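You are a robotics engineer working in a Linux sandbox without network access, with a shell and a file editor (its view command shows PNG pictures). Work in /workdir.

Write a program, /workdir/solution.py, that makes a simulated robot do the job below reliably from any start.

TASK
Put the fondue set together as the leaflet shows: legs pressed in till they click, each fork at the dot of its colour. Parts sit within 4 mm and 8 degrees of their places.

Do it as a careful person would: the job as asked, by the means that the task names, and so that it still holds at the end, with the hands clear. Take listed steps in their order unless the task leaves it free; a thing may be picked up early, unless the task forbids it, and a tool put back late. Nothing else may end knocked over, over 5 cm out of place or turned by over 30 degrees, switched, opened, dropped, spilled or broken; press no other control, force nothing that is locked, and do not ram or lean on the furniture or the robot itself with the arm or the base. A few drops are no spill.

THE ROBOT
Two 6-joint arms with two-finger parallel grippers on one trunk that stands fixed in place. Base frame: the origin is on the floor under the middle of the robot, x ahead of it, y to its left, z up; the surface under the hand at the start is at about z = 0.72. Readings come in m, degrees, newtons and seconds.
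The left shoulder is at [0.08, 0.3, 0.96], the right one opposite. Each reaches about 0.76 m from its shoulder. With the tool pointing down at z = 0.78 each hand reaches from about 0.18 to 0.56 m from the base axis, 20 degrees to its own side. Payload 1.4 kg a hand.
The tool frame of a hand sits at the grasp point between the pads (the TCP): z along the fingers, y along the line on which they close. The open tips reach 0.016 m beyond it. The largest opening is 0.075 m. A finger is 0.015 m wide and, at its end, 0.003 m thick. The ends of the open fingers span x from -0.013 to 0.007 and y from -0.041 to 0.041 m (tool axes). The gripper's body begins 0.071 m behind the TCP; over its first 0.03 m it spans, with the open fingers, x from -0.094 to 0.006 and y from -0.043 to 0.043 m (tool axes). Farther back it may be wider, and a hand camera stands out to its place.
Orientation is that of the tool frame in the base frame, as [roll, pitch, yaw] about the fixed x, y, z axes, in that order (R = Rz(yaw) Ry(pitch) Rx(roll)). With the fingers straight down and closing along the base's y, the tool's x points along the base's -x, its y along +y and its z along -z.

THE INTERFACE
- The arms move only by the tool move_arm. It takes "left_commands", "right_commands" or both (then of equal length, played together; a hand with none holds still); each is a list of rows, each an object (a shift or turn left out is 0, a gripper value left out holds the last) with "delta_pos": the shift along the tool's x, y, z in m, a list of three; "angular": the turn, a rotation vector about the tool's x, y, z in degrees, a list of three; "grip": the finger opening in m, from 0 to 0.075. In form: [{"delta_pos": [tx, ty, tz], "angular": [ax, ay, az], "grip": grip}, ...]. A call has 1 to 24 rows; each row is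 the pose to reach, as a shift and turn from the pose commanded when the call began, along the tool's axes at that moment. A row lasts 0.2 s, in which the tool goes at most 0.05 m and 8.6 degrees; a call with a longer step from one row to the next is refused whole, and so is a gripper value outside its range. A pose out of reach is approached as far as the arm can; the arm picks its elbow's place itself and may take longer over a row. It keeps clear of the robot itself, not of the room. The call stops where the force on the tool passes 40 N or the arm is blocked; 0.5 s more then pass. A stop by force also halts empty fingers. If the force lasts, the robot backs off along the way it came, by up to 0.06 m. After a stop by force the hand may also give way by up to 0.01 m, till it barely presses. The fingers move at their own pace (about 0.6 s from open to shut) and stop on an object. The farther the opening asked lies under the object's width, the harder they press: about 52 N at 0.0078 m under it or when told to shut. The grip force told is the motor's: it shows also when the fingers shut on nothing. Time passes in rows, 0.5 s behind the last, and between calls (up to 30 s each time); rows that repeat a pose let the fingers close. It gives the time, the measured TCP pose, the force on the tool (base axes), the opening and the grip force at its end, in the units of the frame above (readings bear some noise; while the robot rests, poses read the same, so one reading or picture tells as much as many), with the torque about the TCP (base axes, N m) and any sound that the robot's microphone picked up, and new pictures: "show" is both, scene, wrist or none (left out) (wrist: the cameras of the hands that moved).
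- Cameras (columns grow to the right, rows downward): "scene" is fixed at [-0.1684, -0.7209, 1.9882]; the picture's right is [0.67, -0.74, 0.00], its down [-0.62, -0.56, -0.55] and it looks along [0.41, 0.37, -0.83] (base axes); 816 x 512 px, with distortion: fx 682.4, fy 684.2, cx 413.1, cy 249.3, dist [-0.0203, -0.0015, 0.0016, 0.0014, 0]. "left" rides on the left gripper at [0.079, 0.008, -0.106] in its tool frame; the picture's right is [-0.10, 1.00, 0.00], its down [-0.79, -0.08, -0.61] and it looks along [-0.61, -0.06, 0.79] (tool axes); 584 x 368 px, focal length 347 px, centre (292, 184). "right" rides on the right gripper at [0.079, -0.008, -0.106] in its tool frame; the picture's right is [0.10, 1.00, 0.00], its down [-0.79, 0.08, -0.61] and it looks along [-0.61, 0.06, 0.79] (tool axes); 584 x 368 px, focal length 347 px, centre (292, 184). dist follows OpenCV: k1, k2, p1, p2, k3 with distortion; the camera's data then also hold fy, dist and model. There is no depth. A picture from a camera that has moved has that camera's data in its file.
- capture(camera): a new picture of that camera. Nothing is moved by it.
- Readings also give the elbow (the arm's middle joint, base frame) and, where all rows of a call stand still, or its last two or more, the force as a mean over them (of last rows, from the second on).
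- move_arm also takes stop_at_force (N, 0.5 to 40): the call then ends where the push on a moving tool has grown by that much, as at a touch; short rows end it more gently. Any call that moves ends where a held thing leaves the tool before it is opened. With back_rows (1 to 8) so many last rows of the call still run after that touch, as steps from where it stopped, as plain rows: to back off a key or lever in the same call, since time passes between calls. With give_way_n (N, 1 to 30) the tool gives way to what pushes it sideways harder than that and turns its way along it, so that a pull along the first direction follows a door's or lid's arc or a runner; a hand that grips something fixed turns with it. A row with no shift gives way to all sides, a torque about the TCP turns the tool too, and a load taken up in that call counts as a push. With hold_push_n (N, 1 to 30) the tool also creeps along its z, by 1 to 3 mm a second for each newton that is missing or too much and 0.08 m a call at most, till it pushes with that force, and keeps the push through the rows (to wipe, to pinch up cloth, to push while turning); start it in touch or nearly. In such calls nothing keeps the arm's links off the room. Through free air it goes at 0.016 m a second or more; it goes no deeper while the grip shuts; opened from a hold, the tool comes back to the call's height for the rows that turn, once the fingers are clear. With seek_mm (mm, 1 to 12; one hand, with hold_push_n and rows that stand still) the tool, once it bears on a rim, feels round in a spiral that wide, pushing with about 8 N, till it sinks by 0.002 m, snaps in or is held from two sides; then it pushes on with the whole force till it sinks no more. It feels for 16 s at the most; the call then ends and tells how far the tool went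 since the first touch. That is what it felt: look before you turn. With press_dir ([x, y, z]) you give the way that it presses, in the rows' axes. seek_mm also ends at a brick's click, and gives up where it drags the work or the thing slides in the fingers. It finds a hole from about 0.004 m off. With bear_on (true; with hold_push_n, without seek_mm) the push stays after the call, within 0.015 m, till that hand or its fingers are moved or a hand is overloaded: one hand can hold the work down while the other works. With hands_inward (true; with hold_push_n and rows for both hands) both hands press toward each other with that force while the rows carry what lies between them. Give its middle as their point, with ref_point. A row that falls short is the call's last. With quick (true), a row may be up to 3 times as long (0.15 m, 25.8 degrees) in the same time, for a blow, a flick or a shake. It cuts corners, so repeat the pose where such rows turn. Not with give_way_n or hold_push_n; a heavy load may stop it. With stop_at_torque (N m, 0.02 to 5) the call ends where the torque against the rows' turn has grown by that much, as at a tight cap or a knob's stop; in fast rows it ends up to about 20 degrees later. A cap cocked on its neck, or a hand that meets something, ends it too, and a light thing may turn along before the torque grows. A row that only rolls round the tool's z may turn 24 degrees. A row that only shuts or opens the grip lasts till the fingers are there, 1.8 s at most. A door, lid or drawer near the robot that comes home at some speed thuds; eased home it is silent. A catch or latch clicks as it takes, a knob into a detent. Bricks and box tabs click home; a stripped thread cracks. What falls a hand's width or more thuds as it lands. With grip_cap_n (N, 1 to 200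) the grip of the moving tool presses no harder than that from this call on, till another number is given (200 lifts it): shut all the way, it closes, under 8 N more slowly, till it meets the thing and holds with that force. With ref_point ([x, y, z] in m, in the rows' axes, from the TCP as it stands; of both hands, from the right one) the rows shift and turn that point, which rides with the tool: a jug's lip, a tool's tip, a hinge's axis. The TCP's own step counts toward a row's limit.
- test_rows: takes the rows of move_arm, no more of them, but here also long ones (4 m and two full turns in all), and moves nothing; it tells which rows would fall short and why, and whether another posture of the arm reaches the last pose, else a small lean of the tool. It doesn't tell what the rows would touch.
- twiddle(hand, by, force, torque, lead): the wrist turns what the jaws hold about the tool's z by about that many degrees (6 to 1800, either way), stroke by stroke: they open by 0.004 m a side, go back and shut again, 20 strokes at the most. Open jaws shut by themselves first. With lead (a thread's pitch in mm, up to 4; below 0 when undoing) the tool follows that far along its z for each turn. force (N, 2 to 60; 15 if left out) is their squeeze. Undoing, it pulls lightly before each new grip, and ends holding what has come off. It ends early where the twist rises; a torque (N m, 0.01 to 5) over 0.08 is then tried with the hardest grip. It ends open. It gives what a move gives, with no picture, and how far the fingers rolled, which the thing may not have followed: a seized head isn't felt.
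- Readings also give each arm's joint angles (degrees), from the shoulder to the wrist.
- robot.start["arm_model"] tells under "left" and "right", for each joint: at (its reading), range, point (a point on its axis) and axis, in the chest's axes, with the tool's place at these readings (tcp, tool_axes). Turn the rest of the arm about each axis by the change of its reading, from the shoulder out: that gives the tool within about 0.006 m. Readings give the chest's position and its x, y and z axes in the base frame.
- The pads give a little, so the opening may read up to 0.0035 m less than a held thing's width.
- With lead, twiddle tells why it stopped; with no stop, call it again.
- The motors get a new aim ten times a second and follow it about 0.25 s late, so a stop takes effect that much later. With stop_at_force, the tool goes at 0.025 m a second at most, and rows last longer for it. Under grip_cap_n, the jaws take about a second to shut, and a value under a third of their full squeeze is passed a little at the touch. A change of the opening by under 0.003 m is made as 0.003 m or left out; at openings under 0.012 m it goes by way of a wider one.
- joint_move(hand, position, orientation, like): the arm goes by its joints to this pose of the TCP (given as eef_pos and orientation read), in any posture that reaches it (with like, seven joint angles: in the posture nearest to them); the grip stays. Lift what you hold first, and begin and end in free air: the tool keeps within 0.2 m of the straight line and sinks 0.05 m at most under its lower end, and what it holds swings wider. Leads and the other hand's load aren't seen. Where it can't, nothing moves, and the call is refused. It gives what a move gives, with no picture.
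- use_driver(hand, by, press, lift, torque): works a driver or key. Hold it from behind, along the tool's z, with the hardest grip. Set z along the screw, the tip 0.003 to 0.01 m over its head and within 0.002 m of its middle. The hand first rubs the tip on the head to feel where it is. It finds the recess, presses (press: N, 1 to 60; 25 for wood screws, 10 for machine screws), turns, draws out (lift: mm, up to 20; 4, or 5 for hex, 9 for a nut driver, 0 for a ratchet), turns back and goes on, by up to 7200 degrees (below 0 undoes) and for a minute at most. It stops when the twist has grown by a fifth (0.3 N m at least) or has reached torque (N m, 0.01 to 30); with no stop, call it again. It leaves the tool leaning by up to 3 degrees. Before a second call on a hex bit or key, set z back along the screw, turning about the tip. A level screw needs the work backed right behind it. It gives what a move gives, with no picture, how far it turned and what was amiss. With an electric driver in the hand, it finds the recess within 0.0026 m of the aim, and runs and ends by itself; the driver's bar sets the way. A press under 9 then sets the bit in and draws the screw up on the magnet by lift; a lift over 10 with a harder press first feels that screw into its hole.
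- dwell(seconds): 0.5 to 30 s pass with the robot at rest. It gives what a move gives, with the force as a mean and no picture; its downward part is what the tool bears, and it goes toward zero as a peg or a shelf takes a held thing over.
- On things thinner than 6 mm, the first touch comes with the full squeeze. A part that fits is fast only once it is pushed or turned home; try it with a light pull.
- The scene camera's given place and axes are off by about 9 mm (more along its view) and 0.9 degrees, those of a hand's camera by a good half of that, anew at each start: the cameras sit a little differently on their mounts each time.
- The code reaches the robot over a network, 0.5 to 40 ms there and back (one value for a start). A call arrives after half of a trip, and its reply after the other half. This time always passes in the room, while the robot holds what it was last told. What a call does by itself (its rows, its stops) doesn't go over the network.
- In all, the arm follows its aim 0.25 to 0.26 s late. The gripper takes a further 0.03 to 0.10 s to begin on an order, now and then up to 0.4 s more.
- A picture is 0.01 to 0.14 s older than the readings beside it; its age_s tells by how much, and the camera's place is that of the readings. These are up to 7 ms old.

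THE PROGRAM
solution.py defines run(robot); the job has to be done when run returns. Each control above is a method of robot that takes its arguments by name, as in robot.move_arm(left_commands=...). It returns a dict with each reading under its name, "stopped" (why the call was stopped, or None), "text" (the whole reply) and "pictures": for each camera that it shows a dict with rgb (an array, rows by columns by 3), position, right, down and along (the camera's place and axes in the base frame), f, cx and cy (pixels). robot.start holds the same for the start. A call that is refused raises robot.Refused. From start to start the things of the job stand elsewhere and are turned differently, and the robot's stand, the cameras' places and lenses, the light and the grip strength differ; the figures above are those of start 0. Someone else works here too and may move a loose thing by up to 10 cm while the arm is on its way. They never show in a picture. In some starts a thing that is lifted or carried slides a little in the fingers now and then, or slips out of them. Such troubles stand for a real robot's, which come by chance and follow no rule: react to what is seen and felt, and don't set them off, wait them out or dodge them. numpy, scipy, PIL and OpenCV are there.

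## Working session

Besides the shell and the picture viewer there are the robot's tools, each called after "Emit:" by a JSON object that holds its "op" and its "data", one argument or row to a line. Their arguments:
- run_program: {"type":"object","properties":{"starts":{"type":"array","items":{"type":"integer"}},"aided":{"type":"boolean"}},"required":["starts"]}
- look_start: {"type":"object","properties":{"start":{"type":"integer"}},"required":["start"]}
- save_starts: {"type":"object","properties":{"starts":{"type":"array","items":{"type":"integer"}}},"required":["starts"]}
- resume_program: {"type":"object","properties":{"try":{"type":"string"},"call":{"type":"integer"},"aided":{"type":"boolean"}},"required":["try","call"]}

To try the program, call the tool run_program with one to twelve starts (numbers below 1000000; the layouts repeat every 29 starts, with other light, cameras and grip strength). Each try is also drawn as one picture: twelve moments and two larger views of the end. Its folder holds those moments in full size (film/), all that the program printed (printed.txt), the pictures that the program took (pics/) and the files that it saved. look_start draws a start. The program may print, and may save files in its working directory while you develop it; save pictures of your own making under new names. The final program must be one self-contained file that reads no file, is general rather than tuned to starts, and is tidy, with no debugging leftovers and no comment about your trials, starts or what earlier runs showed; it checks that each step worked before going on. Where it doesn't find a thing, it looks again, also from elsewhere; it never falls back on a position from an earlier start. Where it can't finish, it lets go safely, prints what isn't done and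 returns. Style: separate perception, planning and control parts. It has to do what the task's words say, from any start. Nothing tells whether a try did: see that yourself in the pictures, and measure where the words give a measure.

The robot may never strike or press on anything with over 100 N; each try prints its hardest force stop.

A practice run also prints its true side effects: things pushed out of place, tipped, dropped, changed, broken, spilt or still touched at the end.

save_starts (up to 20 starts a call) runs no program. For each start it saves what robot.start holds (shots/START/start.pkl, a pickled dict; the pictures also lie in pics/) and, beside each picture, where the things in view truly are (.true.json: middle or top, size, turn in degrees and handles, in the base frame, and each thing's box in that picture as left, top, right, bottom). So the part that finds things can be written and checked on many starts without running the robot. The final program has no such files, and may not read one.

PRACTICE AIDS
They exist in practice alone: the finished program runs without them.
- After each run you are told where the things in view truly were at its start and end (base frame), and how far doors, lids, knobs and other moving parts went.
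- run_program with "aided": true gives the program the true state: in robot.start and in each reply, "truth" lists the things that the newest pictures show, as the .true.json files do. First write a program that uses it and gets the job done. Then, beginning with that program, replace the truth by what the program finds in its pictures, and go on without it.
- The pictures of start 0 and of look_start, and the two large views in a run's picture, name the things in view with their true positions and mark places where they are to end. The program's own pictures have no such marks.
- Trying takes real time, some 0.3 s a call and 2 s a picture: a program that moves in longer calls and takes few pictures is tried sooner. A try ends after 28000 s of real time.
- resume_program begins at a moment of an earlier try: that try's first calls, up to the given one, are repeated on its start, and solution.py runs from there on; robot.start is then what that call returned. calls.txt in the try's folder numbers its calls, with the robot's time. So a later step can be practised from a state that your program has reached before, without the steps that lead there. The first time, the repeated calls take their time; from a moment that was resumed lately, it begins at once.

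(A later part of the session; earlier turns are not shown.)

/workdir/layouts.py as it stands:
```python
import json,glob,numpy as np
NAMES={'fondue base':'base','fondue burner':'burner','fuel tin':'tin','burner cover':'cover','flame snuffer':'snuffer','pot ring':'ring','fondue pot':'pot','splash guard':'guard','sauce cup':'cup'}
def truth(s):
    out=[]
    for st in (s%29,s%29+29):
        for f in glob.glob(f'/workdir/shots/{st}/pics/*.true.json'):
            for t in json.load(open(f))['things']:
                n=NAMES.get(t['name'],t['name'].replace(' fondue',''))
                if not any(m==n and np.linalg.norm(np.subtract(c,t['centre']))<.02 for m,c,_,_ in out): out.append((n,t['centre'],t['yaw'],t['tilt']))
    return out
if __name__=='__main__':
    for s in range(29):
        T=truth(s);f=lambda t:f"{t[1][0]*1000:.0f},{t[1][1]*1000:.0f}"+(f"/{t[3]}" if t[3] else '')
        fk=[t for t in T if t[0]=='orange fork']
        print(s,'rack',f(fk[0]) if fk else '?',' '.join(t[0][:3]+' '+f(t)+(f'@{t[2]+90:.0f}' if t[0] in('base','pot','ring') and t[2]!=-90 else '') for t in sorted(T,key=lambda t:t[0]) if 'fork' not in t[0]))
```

```bash
cd /workdir; cat src/g_control.py src/h_eyes.py
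```

```text
from f_planning import *

# =============================================================================
# Control: moving the arms by what their readings tell
# =============================================================================


class Trouble(Exception):
    """A step went wrong; the job looks at how things stand and tries again."""


class Lost(Trouble):
    """A part is not where it was thought to be."""

    def __init__(self, part, why):
        super().__init__(why)
        self.part = part


class Link:
    """The robot and the last thing that it told."""

    def __init__(self, robot):
        self.robot, self.reply = robot, robot.start


class Arm:
    """One arm. Its methods take true poses of the tool and turn them into commands."""

    BACKLASH = np.array([0.04, 0.16, 0.08, 0.22, 0.25, 0.25])     # degrees by which friction holds each joint back

    def __init__(self, link, side):
        self.link, self.side = link, side
        self.calibration = Calibration(side)
        self.bias = np.zeros(6)           # what the last picture showed the calibration to be off by here
        self.command = self.reading
        self.aim = self.joints            # where the command holds the joints, but for the scatter of each move
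        self.drag = np.zeros(6)           # how far friction now holds them back
        self.own = Room([], -np.inf)
        self.wood = np.zeros(3)           # the tint that the table has for this hand's camera
        self.claims = []                  # poses to which the tool is about to go, for the other arm to leave free
        self.part = self.held = None      # what the fingers hold, and its pose in the tool's frame

    def told(self, name):
        return self.link.reply[f"{self.side}_{name}"]

    @property
    def reading(self):
        return pose(Rotation.from_euler("xyz", self.told("orientation"), degrees=True).as_matrix(), self.told("eef_pos"))

    @property
    def joints(self):
        return solve(self.side, self.reading)[0]

    @property
    def tool(self):
        return self.truth_for(self.reading)

    @property
    def gap(self):
        return self.told("finger_gap")

    @property
    def force(self):
        return np.array(self.told("force"))

    @property
    def mount(self):
        return self.calibration.mount

    def body(self, margin=0.0):
        return arm_body(self.side, self.reading, self.tool, self.gap, margin)

    def space(self):
        """The bodies that the other arm has to keep clear of."""
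        return [self.body(0.015), *(arm_body(self.side, self.reading_for(T), T, self.gap, 0.01) for T in self.claims)]

    def truth_for(self, reading):
        return nudged(self.calibration.truth(reading), self.bias)

    def reading_for(self, tool):
        return self.calibration.reading(nudged(tool, -self.bias))

    def reaches(self, tool):
        reading = self.reading_for(tool)
        return solve(self.side, reading)[1] > SLACK and (
            reading[0, 3] > 0.33 or self.own.clearance(self.side, reading[None], 0.05)[0] > 0.002)

    def hold(self, part):
        """Notes that a part, or none, rides with the tool from now on."""
        self.part, self.held = part, part and inverse(self.tool) @ part.pose

    def set_bias(self, bias, carry=True):
        self.bias = bias
        if self.part and carry:
            self.part.pose = self.tool @ self.held

    def play(self, commands, grip=None, **options):
        """Sends commanded poses, one a row. Returns why the arm stopped short, or None."""
        stopped = None
        for q in np.diff(solve(self.side, np.array([self.command, *commands]))[0], axis=0):
            drag = np.clip(self.drag + q, -self.BACKLASH, self.BACKLASH)
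            self.aim, self.drag = self.aim + q - drag + self.drag, drag
        for first in range(0, len(commands), 24):
            steps = inverse(self.command) @ np.array(commands[first:first + 24])
            rows = [{"delta_pos": step[:3, 3].tolist(), "angular": turn_of(step[:3, :3]).tolist()} for step in steps]
            if grip is not None:
                rows = [dict(row, grip=float(np.clip(grip, 0, OPEN))) for row in rows]
            reply = self.link.reply = self.link.robot.move_arm(**{f"{self.side}_commands": rows}, **options)
            stopped = reply["stopped"] or ("out of reach" if "out of reach" in reply["text"] else None)
            self.command = self.reading if stopped else pose(commands[first:first + 24][-1][:3, :3], self.reading[:3, 3])
            if stopped:
                break
        surprise = apart(forward(self.side, self.aim)[0], self.reading)[0]
        self.aim += (self.joints - self.aim) * (1.0 if stopped or options else np.clip(surprise / 0.004, 0.35, 1))
        self.set_bias(self.bias)
        if self.part and "left the tool" in (stopped or ""):
            part = self.part
            self.hold(None)
            raise Lost(part, f"the {part.name} slipped out of the fingers")
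        return stopped

    def slide(self, tool, pace=0.012, onward=None, **options):
        """Moves straight to a pose nearby, so many metres a row, allowing for the joints' friction.

        With onward, the friction is then taken up for a move in that direction, which will so keep its line.
        """
        q = solve(self.side, self.reading_for(tool))[0]
        free = solve(self.side, self.command)[0] - self.drag + q - self.aim
        goal = forward(self.side, free + np.where(np.abs(q - self.aim) > 0.04, self.BACKLASH * np.sign(q - self.aim), self.drag))[0]
        shares = eased(max(apart(self.command, goal)[0] / pace, np.abs(q - self.aim).max() / 3))
        commands = [between(self.command, goal, share) for share in shares]
        if onward is not None:
            ahead = solve(self.side, self.reading_for(shifted(tool, onward * 0.006)))[0] - q
            commands += [goal, forward(self.side, free + np.clip(ahead, -self.BACKLASH, self.BACKLASH))[0]]
        return self.play(commands, **options)

    def settle(self, tool, tolerance, levers=np.zeros((1, 3)), tries=3, onward=None):
        """Corrects the command till some points that ride with the tool are where this pose puts them."""
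        force = self.force
        for n in range(tries):
            miss = norm((apply(tool, levers) - apply(self.tool, levers)) * (1, 1, 0.4), axis=1).max()
            if miss < tolerance and (n or onward is None) or norm(self.force - force) > 11 or self.slide(tool, onward=onward):
                return

    def follow(self, tool, stretch=0.03, **options):
        """Moves straight to a pose, getting back on the line after each stretch."""
        start = self.tool
        count = 1 + int(apart(start, tool)[0] / stretch)
        for n in range(count):
            stopped = self.slide(between(start, tool, (n + 1) / count), **options)
            if stopped:
                raise Trouble(f"the {self.side} hand was stopped: {stopped}")

    def press(self, force, rows, path=()):
        """Creeps down till the tool pushes with this force, then keeps that push along a path of the tool."""
        steps = [self.command @ inverse(self.reading_for(path[0])) @ self.reading_for(tool) for tool in path]
        return self.play([self.command] * rows + steps, hold_push_n=force, press_dir=(-UP @ self.tool[:3, :3]).tolist())

    def travel(self, corners, pace=0.035):
        """Moves by the joints through these corners."""
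        for a, b in zip(corners, corners[1:]):
            path = forward(self.side, np.linspace(a, b, 25))[0]
            rows = max(max(distance / pace, angle / (pace * 190)) for distance, angle in map(apart, path, path[1:])) * 24
            shares = eased(max(rows, np.abs(b - a).max() / 8))[:, None]
            start = solve(self.side, self.command)[0]
            stopped = self.play(list(forward(self.side, start + (b - start) * shares)[0]))
            if stopped:
                raise Trouble(f"the {self.side} arm stopped on its way: {stopped}")

    def grip(self, gap, **options):
        return self.play([self.command], gap, **options)


def eased(rows):
    """Shares of a way, one a row, for a move that takes so many rows at full speed and starts and ends gently."""
    count = int(np.ceil(rows + (2.0 if rows > 1 else 0.0 if rows > 0 else 1.0)))
    speeds = np.minimum(np.minimum(np.arange(count), np.arange(count)[::-1]) + 1, 3)
    return np.cumsum(speeds) / speeds.sum()
from e_perception import *
from g_control import *

# =============================================================================
# Control: going places and looking at things
# =============================================================================

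TALL, SMALL = 0.945, 0.785        # heights that nothing on the table, and no loose part but the pot, reaches
SWEEPS = [[("left", 0.33, 0.43, 0, 15, 0.36), ("left", 0.5, 0.42, 0, 30, 0.36), ("left", 0.7, 0.38, 0, 45, 0.36),
           ("left", 0.7, 0.18, 0, 45, 0.36), ("left", 0.68, 0, 0, 50, 0.36), ("right", 0.68, -0.02, 0, 42, 0.36),
           ("right", 0.66, -0.24, 0, 40, 0.36), ("right", 0.5, -0.44, 0, 30, 0.36), ("right", 0.33, -0.48, 0, 20, 0.36)],
          [("right", 0.3, -0.53, -20, 15, 0.3), ("right", 0.45, -0.53, 10, 25, 0.3), ("right", 0.21, -0.3, -50, 15, 0.25),
           ("right", 0.21, -0.05, 20, 25, 0.25), ("right", 0.66, -0.1, 0, 30, 0.27), ("left", 0.7, 0.05, 0, 40, 0.27),
           ("left", 0.21, 0.15, -20, 25, 0.25), ("left", 0.22, 0.3, -50, 15, 0.25)]]


class Explorer:
    """Moves the arms round what is known of the table, and keeps that knowledge fresh."""

    def __init__(self, robot):
        self.robot, self.link, self.scene = robot, Link(robot), Scene()
        self.arms = {side: Arm(self.link, side) for side in SIDES}

    def room(self, arm):
        """What an arm has to keep clear of; while things are missing, it keeps above them."""
        missing = self.scene.missing()
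        floor = TALL if not self.scene.rack else 0.82 if KINDS["pot"] in missing else SMALL if missing else TABLE
        return Room([*self.scene.obstacles(arm.part), *self.arms[other(arm.side)].space()], floor)

    def go(self, arm, tool):
        """Brings the tool to a pose by a clear way."""
        if apart(arm.tool, tool)[0] > 0.08:
            arm.set_bias(np.zeros(6))
        load = arm.part and apply(arm.held, arm.part.shape.skin)
        cruise = 0.775 + arm.tool[2, 3] - arm.part.skin[:, 2].min() if arm.part else 0.81
        corners = route(arm, tool, self.room(arm), arm.gap, load, cruise)
        if corners is None:
            raise Trouble(f"no clear way for the {arm.side} arm")
        arm.travel(corners, 0.025 if arm.part else 0.035)

    def rest(self, arm):
        """Takes an arm up and out to its own side."""
        out = -30 * SIGN[arm.side]
        tool = pose(attitude(out, 20), SHOULDER[arm.side] + heading(out) * 0.3 + UP * 0.07)
        if apart(arm.tool, tool)[0] > 0.03:
            self.go(arm, tool)

    def make_way(self, arm):
        """Takes the other arm out of this one's way."""
        try:
            self.rest(self.arms[other(arm.side)])
        except Trouble:
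            self.rest(arm)
            self.rest(self.arms[other(arm.side)])

    def snap(self, arm, picture=None):
        """A view from a hand's camera, placed by the calibrated readings."""
        picture = picture or self.robot.capture(camera=arm.side)["pictures"][arm.side]
        camera, neighbour = arm.tool @ arm.mount, self.arms[other(arm.side)].body()
        view = View(picture, camera, [(hand_solid(arm.gap), inverse(arm.mount), 1.2 * MM), (TRUNK.shape, inverse(camera), 0),
                                      (neighbour.shape, inverse(camera) @ neighbour.pose, 2 * MM)], arm.wood)
        view.tag = (self.robot.count, arm.side)  # dev
        return view

    def aim(self, arm, target, distance, direction, *without):
        """Points a hand's camera at a spot, or at some points. Returns whether it could."""
        screens = [*self.scene.things(*without), self.arms[other(arm.side)].body()] if self.scene.rack else ()
        for tool in viewpoints(arm, np.atleast_2d(target), self.room(arm), distance, direction, screens):
            try:
                self.go(arm, tool)
                return True
            except Trouble:
                continue
        return False

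    def sight_base(self, arm, view):
        """Adds to an arm's calibration from a view of the base."""
        covariance = orient(view, [self.scene.base], 0.04)
        if covariance is not None:
            arm.calibration.note(arm.reading, view.pose, covariance)
            learn([a.calibration for a in self.arms.values()], self.scene.base)

    def calibrate(self):
        """Finds the base, and from views of it the errors of both arms. Returns the views."""
        left, right = self.arms["left"], self.arms["right"]
        for arm in (left, right):
            arm.calibration.mount = find_mount(arm.side, self.robot.start["pictures"][arm.side], arm.gap)
        views = [(arm, arm.reading, self.snap(arm, self.robot.start["pictures"][arm.side])) for arm in (left, right)]
        view = views[-1][2]
        for y, swing in ((-0.1, 0), (0.0, 20), (-0.2, -20), (0.1, 0), (-0.1, 30), (None, None)):
            self.scene.base = find_base(view)
            if self.scene.base or y is None:
                break
            self.aim(right, np.array([0.43, y, MAT]), 0.42, looking(25 + swing, 35))
            view = self.snap(right)
        if not self.scene.base:
            raise Trouble("the base is not to be seen")
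        self.sight_base(right, view)
        for arm in (right, left):
            self.make_way(arm)
            wishes = [(0, 0, 0, 35), (20, 0, 40, 45), (20, 0, -40, 45), (60, 0, 0, 65), (-50, 70, -15, 15),
                      (-50, -70, 20, 25), (40, 60, 20, 55), (40, -60, -20, 55), (0, 0, 15, 25), (0, 0, -15, 50)]
            for x, y, swing, slant in wishes:
                target = apply(self.scene.base.pose, np.array([x, y, BOARD]) * MM)
                out = bearing(target - SHOULDER[arm.side])
                if len(arm.calibration.sightings) < 7 and self.aim(arm, target, 0.34, looking(out + swing, slant)):
                    views.append((arm, arm.reading, self.snap(arm)))
                    self.sight_base(arm, views[-1][2])
            if len(arm.calibration.sightings) < 4:
                raise Trouble(f"the {arm.side} camera does not make out the base")
        for arm in (left, right):
            arm.wood = table_tint([view for owner, _, view in views if owner is arm], self.scene.base)
        for arm, reading, view in views:
            view.pose, view.wood = arm.truth_for(reading) @ arm.mount, arm.wood
        return [view for _, _, view in views]

    def sweep(self, spots):
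        """Views of spots on the table: rows of the side that looks, x, y from the base, swing, slant and distance."""
        views = []
        for side, x, y, swing, slant, distance in spots:
            arm, target = self.arms[side], np.array([x, self.scene.base.place[1] + y, MAT])
            self.make_way(arm)
            if self.aim(arm, target, distance, looking(bearing(target - SHOULDER[side]) + swing, slant)):
                views.append(self.snap(arm))
        return views

    def search(self, part):
        """Finds a part again: from several sides where it was last seen, then all over the table."""
        scene, views = self.scene, []
        spot = np.r_[part.middle[:2], scene.ground([part.middle])] + lattice((0.04, 0.04, 0), 0.04)
        scene.parts.remove(part)
        near, far = sorted(self.arms.values(), key=lambda arm: norm(part.middle - SHOULDER[arm.side]))
        rounds = [[(near, 0, 20, 0.3), (near, 45, 40, 0.3), (near, -45, 40, 0.3)],
                  [(far, 0, 45, 0.3), (far, 30, 30, 0.3), (near, 0, 55, 0.36), (near, 0, 0, 0.24)]]
        try:
            for looks in rounds + SWEEPS:
                if looks in SWEEPS:
                    views += self.sweep(looks)
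                else:
                    for arm, swing, slant, distance in looks:
                        self.make_way(arm)
                        if self.aim(arm, spot, distance, looking(bearing(part.middle - SHOULDER[arm.side]) + swing, slant)):
                            views.append(self.snap(arm))
                for fallen in (False, True):
                    find_parts(views, scene, fallen)
                shot('search', views, scene.things())  # dev
                if not scene.missing():
                    part.pose, part.seat, part.stuck = scene.parts.pop().pose, None, 0.0
                    log('FOUND', part.name, part.place / MM, tilt_of(part.pose))  # dev
                    return
            raise Trouble(f"the {part.name} is nowhere to be seen")
        finally:
            scene.parts.append(part)

    def survey(self):
        """Finds everything, looking into more corners as long as something is missing."""
        views = self.calibrate()
        for spots in SWEEPS:
            views += self.sweep(spots)
            if not self.scene.rack:
                find_fixtures(views, self.scene)
            if self.scene.rack:
                find_parts(views, self.scene)
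            if not self.scene.missing():
                break
        return views
```

```bash
cd /workdir; cat src/i_hands.py src/j_job.py; cat devsolution.py src/devcfg.py src/devhooks.py
```

```text
from h_eyes import *

# =============================================================================
# Control: taking a part and setting it in its place
# =============================================================================

HOVER = 0.0025            # how far over the lip of its place a part is lined up


class Worker(Explorer):
    """Handles one part at a time."""

    def look(self, arm, reach=0.006):
        """A view from a hand's camera. Where it shows the base, that corrects what is thought of the arm."""
        view = self.snap(arm)
        anchors = [body for body in self.scene.assembly() if body is not arm.part]
        if orient(view, anchors, reach, self.scene.things()) is not None:
            arm.set_bias(step_between(arm.calibration.truth(arm.reading), view.pose @ inverse(arm.mount)))
        return view

    def inspect(self, arm, part, reach):
        """Finds anew, with a hand's camera, a part that the hand is about to take."""
        by_base = BASE.distance(apply(inverse(self.scene.base.pose), [part.middle]))[0] < 0.05
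        view, before = self.look(arm) if by_base else self.snap(arm), part.pose
        share = track([view], part, self.scene.things(), (reach, reach, 0.004), 1 if part.stuck else 8)
        log('inspect', part.name, share, 'moved', (part.place - before[:3, 3]) / MM, 'tilt', tilt_of(part.pose), 'bias', arm.bias[:3] / MM)  # dev
        shot('inspect', [view], [part, self.scene.base], self.scene.things())  # dev
        if share is not None and share < 0.4:
            part.pose = before
            raise Lost(part, f"the {part.name} is not where it was")

    def approach(self, part, transfer):
        """Brings the open hand over a part and looks at it. Returns whether the part lies as the plan has it."""
        arm, stop, before = self.arms[transfer.side], transfer.take, part.pose
        self.make_way(arm)
        arm.grip(stop.gap)
        self.go(arm, shifted(stop.tool, stop.away))
        self.inspect(arm, part, 0.01)
        stop.tool = part.pose @ inverse(before) @ stop.tool
        return apart(before, part.pose)[0] < 0.003 and before[:3, 2] @ part.pose[:3, 2] > np.cos(np.radians(3))

    def take(self, part, transfer):
        """Goes down to a part, grips it and lifts it free."""
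        arm, stop = self.arms[transfer.side], transfer.take
        hold = inverse(part.pose) @ stop.tool
        arm.settle(shifted(stop.tool, stop.away), 0.002, tries=2)
        arm.follow(shifted(stop.tool, unit(stop.away) * 0.008))
        self.inspect(arm, part, 0.004)
        arm.settle(part.pose @ hold, MM)
        log('at grip', (arm.tool[:3, 3] - (part.pose @ hold)[:3, 3]) / MM, arm.force)  # dev
        arm.grip(0)
        log('gap', arm.gap / MM, transfer.grip.width / MM, arm.told('grip_force'), arm.force)  # dev
        if not -0.0055 < arm.gap - transfer.grip.width < 0.003:
            arm.grip(stop.gap)
            arm.follow(shifted(arm.tool, stop.away))
            raise Lost(part, f"the fingers did not close on the {part.name}")
        arm.hold(part)
        arm.held[1, 3] -= (arm.held @ transfer.grip.tool)[1, 3]
        part.seat, part.stuck = None, 0.0
        arm.follow(shifted(arm.tool, stop.lift))
        self.measure(arm, [self.snap(arm)])

    def measure(self, arm, views, bearers=()):
        """Finds how the held part sits in the fingers, and where the parts that are to bear it stand."""
        part, things, before = arm.part, self.scene.things(), arm.held
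        turned = [arm.tool @ pose(rot_y(angle)) @ arm.held for angle in (-12, -6, 6, 12)]
        expected = part.pose
        share = track(views, part, things, 0.006, 3, turned)
        if share is None or share < 0.35:
            part.pose = expected
        else:
            priors = {part: (part.pose, spread(2, 2)), **{body: (body.pose, spread((1, 1, 0.7), 0.7)) for body in bearers}}
            if len(views) > 1:
                priors.update({view: (view.pose, spread(1.5, 0.3)) for view in views})
            fit(list(product(views, {part, self.scene.base, *bearers})), priors, things, (1.5, 1, 1))
            arm.set_bias(step_between(arm.calibration.truth(arm.reading), views[0].pose @ inverse(arm.mount)), False)
            arm.hold(part)
        log('measure', len(views), share, 'slid', (arm.held - before)[:3, 3] / MM, turn_of(arm.held[:3, :3] @ before[:3, :3].T), 'bias', arm.bias[:3] / MM, 'gap', arm.gap / MM)  # dev
        shot('measure', views, [part, self.scene.base, *bearers], things)  # dev
        return share

    def deliver(self, arm, seat, grip):
        """Sets the held part in its place, lets go and backs off."""
        part, eye = arm.part, self.arms[other(arm.side)]
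        stop = seat_station(arm, seat, self.scene.obstacles(part), [Grip(inverse(arm.held), grip.width, 0)]).best(0)
        if not stop:
            raise Trouble(f"the {part.name} cannot be put in as it sits in the fingers")
        fitting = Fitting(self, arm, seat, stop)
        self.go(arm, fitting.goal(seat.clear + 0.008))
        arm.claims = [stop.tool, shifted(stop.tool, stop.away)]
        try:
            fitting.put_in()
            arm.hold(None)
            arm.grip(stop.gap)
            arm.follow(shifted(arm.tool, stop.away))
        finally:
            arm.claims = []
        is_home = fitting.is_home()
        self.make_way(arm)
        if not is_home:
            raise Lost(part, f"the {part.name} did not stay in its place")
        part.seat = seat


class Fitting:
    """One hand puts a part into its place while the other one's camera watches."""

    def __init__(self, worker, arm, seat, stop):
        self.worker, self.arm, self.seat, self.part, self.kind = worker, arm, seat, arm.part, seat.kind
        self.eye, self.watching = worker.arms[other(arm.side)], False
        self.spin = inverse(seat.pose) @ stop.tool @ arm.held
        self.bearers = worker.scene.named("leg") if self.kind.name == "ring" else [seat.bearer][seat.bearer is seat.base:]
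        self.foot = UP * (self.kind.shape.bounds[0, 2] + MM)
        eyes = np.insert(np.subtract(SOCKETS, CENTRE) * MM, 2, 0, axis=1)
        self.levers = eyes if self.kind.name == "ring" else self.foot[None]

    def goal(self, height):
        """The tool's pose with the part so high over its place."""
        return raised(self.seat.pose @ self.spin, height) @ inverse(self.arm.held)

    @property
    def offset(self):
        """From its place to the part's lower end."""
        return apply(self.part.pose, self.foot) - apply(self.seat.pose, self.foot)

    def watch(self, slant):
        """Points the free hand's camera at where the part meets its place. Returns whether it could."""
        skin = self.part.skin
        rim = skin[skin[:, 2] < skin[:, 2].min() + 0.008]
        rim = rim[::max(1, len(rim) // 12)]
        points = np.vstack([rim, rim - UP * (self.offset[2] - self.kind.depth)])
        direction = looking(bearing(points.mean(0) - SHOULDER[self.eye.side]), slant)
        moved = self.worker.aim(self.eye, points, 0.17 + 0.6 * np.ptp(rim[:, 0]), direction, self.part, self.seat.bearer)
        self.watching |= moved
        return moved

    def views(self):
        return [self.worker.look(arm) for arm in (self.arm, self.eye)[:1 + self.watching]]

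    def line_up(self, attempt):
        """Brings the part just over the lip of its place, by what the cameras show."""
        arm = self.arm
        for n in range(3):
            views = self.views()
            if self.kind.name == "fork" and n == 0 and self.watch(50 if attempt % 2 else 85):
                views.append(self.worker.look(self.eye))
            self.worker.measure(arm, views, self.bearers)
            miss = norm(self.offset[:2])
            log('hover', self.offset / MM, 'tilt', tilt_of(self.part.pose))  # dev
            if miss > 0.003:
                arm.slide(self.goal(self.offset[2]))
            arm.settle(self.goal(self.kind.depth + HOVER), 0.15 * MM + 0.3 * self.kind.play, apply(arm.held, self.levers), 4, -UP)
            log('settled', self.offset / MM, 'tilt', tilt_of(self.part.pose), arm.force)  # dev
            if (n or attempt) and miss < 0.003:
                return

    def is_in(self):
        """Whether the part, under a light push, has sunk below the lip of its place."""
        return self.offset[2] < self.kind.depth - min(0.005, 0.5 * self.kind.depth + 0.0012)

    def feel(self, count):
        """Lets the part down at one spot after another, the likeliest first. Returns whether it went in."""
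        arm, play = self.arm, self.kind.play
        spots = lattice((0.0033, 0.0033, 0), 0.0003)
        chances = np.exp(-0.5 * (norm(spots, axis=1) / 0.0011) ** 2)
        fits = np.exp(-norm(spots[:, None] - spots, axis=2) ** 2 / (play ** 2 + (0.7 * MM) ** 2))
        for n in range(count):
            if n:
                goal = shifted(self.goal(self.kind.depth + HOVER), spots[(fits @ chances).argmax()])
                arm.slide(raised(arm.tool, 0.001 + self.kind.depth + HOVER - self.offset[2]))
                arm.settle(goal, 0.7 * MM, apply(arm.held, self.levers), 2, -UP)
            arm.press(4, 8)
            log('pecked', self.offset / MM, 'tilt', tilt_of(self.part.pose), arm.force)  # dev
            if self.is_in():
                return True
            chances *= 1 - 0.9 * np.exp(-(norm(spots[:, :2] - self.offset[:2], axis=1) / play) ** 4)
        return False

    def hook(self, way, error=0, lean=7, out=0.003, draw=0.004, force=3):
        """Lets one side of a tight lid down outside the lip, draws it against that, and levels the lid."""
        arm = self.arm

        def tool(aside, angle):
            level = shifted(self.goal(self.kind.depth + HOVER), way * aside + error)
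            return level @ arm.held @ pose(turn(np.cross(UP, way) @ (level @ arm.held)[:3, :3] * angle)) @ inverse(arm.held)

        arm.settle(tool(out, lean), 0.7 * MM, apply(arm.held, self.levers), 3, -UP)
        path = [tool(aside, lean) for aside in np.linspace(out, -draw, 7)] + [tool(-draw, angle) for angle in np.linspace(lean, 0, 7)]
        log('hook0', self.offset / MM, 'tilt', tilt_of(self.part.pose), arm.force)  # dev
        arm.press(force, 4, path + [tool(aside, 0) for aside in np.linspace(-draw, 0, 6)])
        log('hooked', self.offset / MM, 'tilt', tilt_of(self.part.pose), arm.force)  # dev
        return self.is_in()

    def lower(self):
        """Takes a part that is past the lip all the way down. Returns whether it is seen to be there."""
        arm = self.arm
        if self.kind.name == "fork":
            arm.follow(self.goal(0.004))
        if self.offset[2] > 0.0005:
            arm.press(4, 6 + int(self.offset[2] / 0.0016))
            log('pressed', self.offset / MM, 'tilt', tilt_of(self.part.pose), arm.force)  # dev
        if self.kind.name == "leg":
            arm.press(28, 10)
            log('clicked', self.offset / MM, 'tilt', tilt_of(self.part.pose), arm.force, re.findall('heard.*', arm.link.reply['text']))  # dev
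        self.worker.measure(arm, self.views(), self.bearers)
        log('down', self.offset / MM, 'tilt', tilt_of(self.part.pose))  # dev
        return self.offset[2] < 0.0025

    def put_in(self):
        self.watch(50)
        for attempt in range(5):
            self.line_up(attempt)
            if self.feel(3 + 3 * attempt) and self.lower():
                return
            self.arm.follow(raised(self.arm.tool, self.kind.depth + HOVER + 0.002 - self.offset[2]))
        raise Trouble(f"the {self.part.name} does not go into its place")

    def is_home(self):
        """Whether the part, let go, is seen to sit in its place."""
        views, scene = self.views(), self.worker.scene
        left_at, self.part.pose = self.part.pose, self.seat.pose @ self.spin
        share = track(views, self.part, scene.things(), 0.006, 3, [left_at])
        log('PLACED', self.part.name, share, self.offset / MM, 'tilt', tilt_of(self.part.pose), 'yaw', wrap(yaw_of(self.part.pose) - yaw_of(self.seat.pose)))  # dev
        shot('placed', views, [self.part, scene.base, *self.bearers], scene.things())  # dev
        return share is None or share > 0.35 and norm(self.offset) < 0.0036 and tilt_of(self.part.pose) < 5
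from i_hands import *

# =============================================================================
# Control: the job, step by step
# =============================================================================


class Job(Worker):
    """Puts the set together."""

    def __init__(self, robot):
        super().__init__(robot)
        self.seats = {}

    def read_colours(self, seats):
        """Gives each place in the rail the fork that has the colour of its dot."""
        arm, scene, forks = self.arms["right"], self.scene, self.scene.named("fork")
        self.make_way(arm)
        caps = np.array([apply(fork.pose, UP * 0.075) for fork in forks])
        self.aim(arm, caps, 0.27, looking(yaw_of(scene.rack.pose) - 60, 55), *forks)
        view = self.snap(arm)
        rack = Body(FULL_RACK, scene.rack.pose)
        orient(view, [rack], 0.008)
        caps = [cap_tint(view, fork, [b for b in scene.things() if b is not fork]) for fork in forks]
        shot('caps', [view], [rack])  # dev
        self.aim(arm, np.array([apply(on_base(scene.base, dot, RAIL + 1), (0, 0, 0)) for dot in DOTS]), 0.27,
                 looking(yaw_of(scene.base.pose), 45))
        view = self.look(arm)
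        dots = [dot_tint(view, scene.base, dot, scene.things()) for dot in DOTS]
        shot('dots', [view], [scene.base])  # dev
        log('caps', np.array(caps) * 10, 'dots', np.array(dots) * 10)  # dev
        for seat, k in zip(seats, match_colours(caps, dots)):
            seat.wants = forks[k]
        log(match_colours(caps, dots))  # dev

    def open_seats(self):
        """The places of the first step that is not done."""
        for name in STEPS:
            if name not in self.seats:
                seats = self.scene.seats(name)
                if name == "fork":
                    self.read_colours(seats)
                self.seats[name] = sorted(seats, key=lambda seat: -seat.at[0] if name != "fork" else -seat.at[1])
            seats = [seat for seat in self.seats[name] if all(part.seat is not seat for part in self.scene.parts)]
            if seats:
                return seats
        return []

    def fill(self, seats):
        """Brings a part to the first of these seats."""
        for again in (False, True):
            part, transfer = next_transfer(list(self.arms.values()), self.scene, seats)
            if not transfer:
                raise Trouble(f"no way to bring the {part.name}")
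            log('====', part.name, transfer.side, transfer.cost, 'from', part.place / MM, 'lean', 180 - tilt_of(transfer.take.tool), 'grip', transfer.grip.tool[:3, 3] / MM, 'open', transfer.take.gap / MM)  # dev
            if self.approach(part, transfer):
                break
        self.take(part, transfer)
        self.deliver(self.arms[transfer.side], seats[0], transfer.grip)
        checkpoint(part.name)  # dev

    def recover(self, trouble):
        if isinstance(trouble, Lost):
            self.search(trouble.part)
        else:
            raise trouble

    def run(self):
        if not self.scene.base:  # dev
            views = self.survey()
            shot('survey', views, self.scene.things())  # dev
            log('missing', [k.name for k in self.scene.missing()])  # dev
            checkpoint('survey')  # dev
        for _ in range(30):
            try:
                seats = self.open_seats()
                if not seats:
                    break
                self.fill(seats)
            except Trouble as trouble:
                log('Trouble', trouble)  # dev
                self.recover(trouble)
        for arm in self.arms.values():
            self.rest(arm)
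import os;os.environ['OMP_NUM_THREADS']='1';os.environ['OPENBLAS_NUM_THREADS']='1'
import sys,shutil;sys.dont_write_bytecode=True
shutil.copytree('/workdir/src','src',dirs_exist_ok=True);sys.path.insert(0,os.path.abspath('src'))
from j_job import *
import devhooks,devcfg,traceback
cv2.setNumThreads(1)
def run(robot):
    robot=devhooks.Counted(robot)
    if devcfg.RESUME:
        job,robot.count=devhooks.load(devcfg.RESUME,robot);job.link.reply=robot.start;getattr(devcfg,'patch',lambda j:0)(job)
    else: job=Job(robot)
    devhooks.STATE['job']=job
    try: job.run()
    except SystemExit: pass
    except Exception: devhooks.log(traceback.format_exc());print(traceback.format_exc()[-150:])
RESUME="/workdir/runs/015_start17/ck_110.pkl"
STOP=None
def patch(j):
    from j_job import Fitting,log,unit,raised,HOVER,MM,np,UP
    for a in j.arms.values(): a.claims=[]
    def put_in(s):
        s.watch(50);arm=s.arm
        for k,(ex,ey,kw) in enumerate([(0,0,{}),(1.5,0,{}),(-1.5,0,{}),(0,1.5,{}),(0,-1.5,{}),(1.2,1.2,dict(force=5)),(-1.2,-1.2,dict(force=5)),(1.2,-1.2,dict(lean=10)),(-1.2,1.2,dict(lean=10)),(2.5,0,dict(lean=10))]):
            s.line_up(k)
            way=unit(arm.tool[:3,1]*(1,1,0))*(1 if k%2 else -1)
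            ok=s.hook(way,np.array([ex,ey,0])*MM,**kw);log('RESULT',k,ex,ey,kw,way,ok)
            arm.follow(raised(arm.tool,s.kind.depth+HOVER+.003-s.offset[2]))
        raise SystemExit
    Fitting.put_in=put_in
import os,pickle,time,io,copy
import numpy as np
STATE={'job':None,'n':0}
def fmt(x):
    if isinstance(x,np.ndarray): return np.array2string(x,precision=1,suppress_small=True,separator=',',floatmode='fixed').replace(' ','')
    if isinstance(x,(float,np.floating)): return f'{x:.2f}'
    return str(x)
def log(*a):
    j=STATE['job']
    if j is None: print(*map(fmt,a));return
    with open('log.txt','a') as f: print(f'[{j.robot.count}]',*map(fmt,a),file=f)
def shapes():
    import c_models as M
    d={'kind:'+n:k for n,k in M.KINDS.items()};d.update({'shape:'+n:k.shape for n,k in M.KINDS.items()})
    d.update({'g:'+n:v for n,v in vars(M).items() if isinstance(v,M.Shape)});return d
def dump(obj,f,robot=None):
    ids={id(v):k for k,v in shapes().items()}
    if robot is not None: ids[id(robot)]='robot'
    class P(pickle.Pickler):
        def persistent_id(s,o): return ids.get(id(o))
    with open(f,'wb') as h: P(h).dump(obj)
def load(f,robot=None):
    d=shapes();d['robot']=robot
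    class U(pickle.Unpickler):
        def persistent_load(s,k): return d[k]
    return U(open(f,'rb')).load()
def shot(name,views,bodies,others=()):
    "keeps what a measurement saw, without the pixels"
    j=STATE['job']
    if j is None: return
    vs=[copy.copy(v) for v in views]
    import cv2
    for v in vs: v.rgb=cv2.imencode('.png',v.rgb)[1];v.kept={}
    os.makedirs('shots',exist_ok=True);STATE['n']+=1
    dump((vs,list(bodies),list(others)),f'shots/{j.robot.count:04d}_{name}.pkl')
def checkpoint(name):
    j=STATE['job']
    if j is None: return
    j.link.reply=j.robot.dwell(seconds=.5);dump((j,j.robot.count),f'ck_{j.robot.count}.pkl',j.robot);log('CHECKPOINT',name,'cpu',round(time.process_time()),'t',round(j.link.reply['t']))
    import devcfg
    if getattr(devcfg,'STOP',None)==name: raise SystemExit
class Counted:
    def __init__(s,robot): s.r=robot;s.count=0;s.start=robot.start;s.Refused=robot.Refused
    def __getattr__(s,n):
        f=getattr(s.r,n)
        def g(*a,**k):
            s.count+=1;r=f(*a,**k)
            if n!='capture':
                with open('raw.txt','a') as h: print(s.count,n,{x:y for x,y in k.items() if 'commands' not in x},[(x[:1],len(y)) for x,y in k.items() if 'commands' in x],r.get('stopped'),'|',' ; '.join(l for l in r.get('text','').split('\n') if not any(w in l[:40] for w in ('chest','elbow','joints allow','joint angles','wrist_torque','orientation'))),file=h)
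            return r
        return g
```

```bash
cd /workdir; cat sim.py sub.py lg show.py ck.py; cat /tmp/s1.txt
```

```text
import os;os.environ['OMP_NUM_THREADS']='1'
import sys,time;sys.path.insert(0,'/workdir/src')
from j_job import *
from layouts import truth
np.set_printoptions(precision=3,suppress=True,linewidth=170)
class Rob:
    def __init__(s):
        s.start={}
        for side in SIDES:
            out=-30*SIGN[side];T=pose(attitude(out,20),SHOULDER[side]+heading(out)*.3+UP*.07)
            s.start.update({side+'_eef_pos':T[:3,3],side+'_orientation':Rotation.from_matrix(T[:3,:3]).as_euler('xyz',degrees=True),side+'_finger_gap':.075})
def world(s):
    j=Job(Rob());sc=j.scene;T=truth(s)
    o=[t for t in T if t[0]=='orange fork'][0][1];sc.rack=Body(RACK_SHAPE,pose(p=(o[0]+.09,o[1]-.003,MAT)),'rack')
    for n,c,yaw,tilt in T:
        if n=='base': sc.base=Body(BASE,pose(rot_z(yaw+90),(c[0],c[1],MAT)),'base')
        elif 'fork' not in n:
            k=KINDS[n];R=rot_z(yaw-90 if n=='pot' else yaw+90)
            if tilt: R=rot_y(tilt if c[0]>.4 else -tilt)@R
            m=k.shape.bounds.mean(0) if n!='ring' else [0,0,.006]
            sc.parts.append(Part(k,pose(R,np.array(c)-R@m)))
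    for x,y in ((.45,.2),(.55,.2)):
        if len(sc.named('cup'))<4: sc.parts.append(Part(KINDS['cup'],pose(p=(x,y,MAT))))
    H=sc.rack.pose@pose(p=HOLDERS_AT);sc.holders=[Body(HOLDER,H@T,'holder') for T in HOLDERS_IN_ROW]
    sc.parts+=[Part(KINDS['leg'],h.pose) for h in sc.holders]+[Part(KINDS['fork'],sc.rack.pose@T) for T in FORKS_IN_RACK]
    sc.leaflet=Body(LEAFLET,sc.rack.pose@pose(p=(.32,.16,TABLE-MAT)),'leaflet')
    return j
if __name__=='__main__':
  for s in map(int,sys.argv[1:]):
    j=world(s);sc=j.scene;P=Planner(j.arms.values(),sc);t=time.time();out=[]
    for name in STEPS:
        seats=sc.seats(name)
        if name=='fork':
            for seat,k in zip(seats,[2,4,1,5,0,3]): seat.wants=sc.named('fork')[k]
        seats=sorted(seats,key=lambda seat:-seat.at[0] if name!='fork' else -seat.at[1])
        while seats:
            part,tr=P.direct(seats);c=tr.cost if tr else 99
            if c>1.8:
                e=P.effort(part);r=P.relay(part,seats[0]);txt=f'{name}{(part.place[:2]*1000).round().astype(int)} {c:.1f} e{e:.1f} r{r.cost if r else 99:.1f}'
                if e>1.8:
                    b=P.blocker(part);g=P.base_aside(part);txt+=f' blk={b and b.name} base={g is not None and ((g[:2,3]-sc.base.place[:2])*1000).round()}'
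                    if g is not None: h=sc.base.pose;sc.move_base(g);txt+=f'->{P.effort(part):.1f}';sc.move_base(h)
                out.append(txt)
            part.pose,part.seat=seats[0].pose,seats[0];seats=seats[1:]
    print(s,f'{time.time()-t:.0f}s',' | '.join(out),flush=True)
def sub(f,a,b,n=1):
    f='/workdir/src/'+f+'.py';s=open(f).read();assert a in s,(f,a);open(f,'w').write(s.replace(a,b,n))
def between(f,a,b,new):
    "replace from marker a up to (not including) marker b (None: end)"
    f='/workdir/src/'+f+'.py';s=open(f).read();i=s.index(a);j=s.index(b,i+1) if b else len(s);open(f,'w').write(s[:i]+new+s[j:])
#!/bin/bash
# lg RUN [pattern]: condensed log
f=$(ls -d /workdir/runs/$1*|head -1)/log.txt
grep -E "${2:-====|hover|pressed|pecked|FOUND|clicked|down|PLACED|Trouble|Error|line [0-9]+|caps|missing}" $f | sed 's/ bias.*//' | cut -c1-${3:-130}
import os;os.environ['OMP_NUM_THREADS']='1'
import sys;sys.path.insert(0,'/workdir/src')
from j_job import *
from tools import draw,mont
import devhooks,glob
np.set_printoptions(precision=2,suppress=True,linewidth=170)
def pixels(d,v): v.rgb=cv2.imdecode(v.rgb,1)
def get(d,n):
    d=glob.glob(f'runs/{d}*')[0] if not d.startswith('runs') else d
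    f=glob.glob(f'{d}/shots/{int(n):04d}_*.pkl')[0];V,B,O=devhooks.load(f)
    for v in V: pixels(d,v)
    return V,B,O,os.path.basename(f)[:-4]
if __name__=='__main__':
    # show.py RUN zoom n1 n2 ...   (zoom 1 = whole picture)
    d=sys.argv[1];z=int(sys.argv[2]);ims=[];lab=[]
    for n in sys.argv[3:]:
        V,B,O,name=get(d,n)
        for v in V: ims.append(draw(v,B,O,z,(440,368) if z>1 else None));lab.append(name+v.tag[1][0])
    mont(ims,3 if z>1 else 2,'v/a.png',1,lab)
from show import *
class R: count=0
def job(d,n):
    j=devhooks.load(glob.glob(f'runs/{d}*/ck_{n}.pkl')[0],R())[0];return j
def gaps(j,a,tool=None):
    r=j.room(a);t=a.tool if tool is None else tool
    out=[(round(Room([b],-9).clearance(a.side,t[None],a.gap)[0]*1000),b.name) for b in r.bodies];return [o for o in out if o[0]<25]
0 116s tin[ 205 -213] 3.8 e1.7 r2.1 | cup[201  43] 99.0 einf r99.0 blk=None base=False
1 40s tin[ 192 -345] 99.0 einf r99.0 blk=None base=False
2 83s burner[ 621 -116] 99.0 einf r99.0 blk=None base=[-40.   0.]->1.3 | tin[ 276 -304] 2.0 e0.1 r0.1
3 222s burner[ 623 -200] 2.0 e2.0 r2.0 blk=cover base=[-20.   0.]->0.8 | tin[ 448 -316] 1.9 e0.0 r0.0 | cover[682 -43] 6.9 e6.8 r6.9 blk=None base=[-20.   0.]->2.4 | snuffer[ 250 -205] 99.0 einf r99.0 blk=None base=False | cup[253 128] 2.0 e2.0 r2.0 blk=None base=[-20.   0.]->2.0 | pot[450 305] 99.0 einf r99.0 blk=None base=False
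4 61s tin[ 311 -308] 1.9 e0.0 r0.0 | cup[707 -78] 1.8 e1.8 r1.9 blk=None base=[-20.  -0.]->0.9
5 118s tin[ 309 -314] 1.9 e0.0 r0.0 | pot[363 317] 99.0 e1.9 r1.9 blk=None base=[-20.   0.]->1.9
6 45s tin[ 196 -243] 99.0 einf r99.0 blk=None base=False
7 148s tin[ 250 -310] 2.1 e0.1 r0.1 | snuffer[ 360 -586] 2.0 e1.9 r1.9 blk=ring base=[-20.   0.]->1.9
8 80s burner[ 614 -160] 4.7 e4.5 r99.0 blk=None base=[-20.   0.]->1.0 | tin[ 287 -314] 1.9 e0.0 r0.0 | pot[329 252] 2.3 e0.0 r0.0
9 70s tin[ 209 -199] 2.1 e0.1 r0.2
10 59s burner[646 -36] 7.0 e6.9 r6.9 blk=None base=[-20.   0.]->1.8 | tin[ 242 -268] 3.0 e0.8 r0.9
11 50s tin[ 192 -222] 3.9 e1.8 r2.2 blk=None base=[-20.   0.]->1.8
12 129s tin[ 250 -310] 2.1 e0.1 r0.1 | cup[204 141] 99.0 einf r99.0 blk=None base=False
13 71s tin[ 206 -217] 2.2 e0.2 r0.2
14 68s burner[685 -73] 2.8 e2.8 r2.8 blk=None base=[ 0. 30.]->2.8 | tin[ 253 -158] 3.6 e1.4 r1.5 | pot[336 255] 2.3 e0.0 r0.5
```

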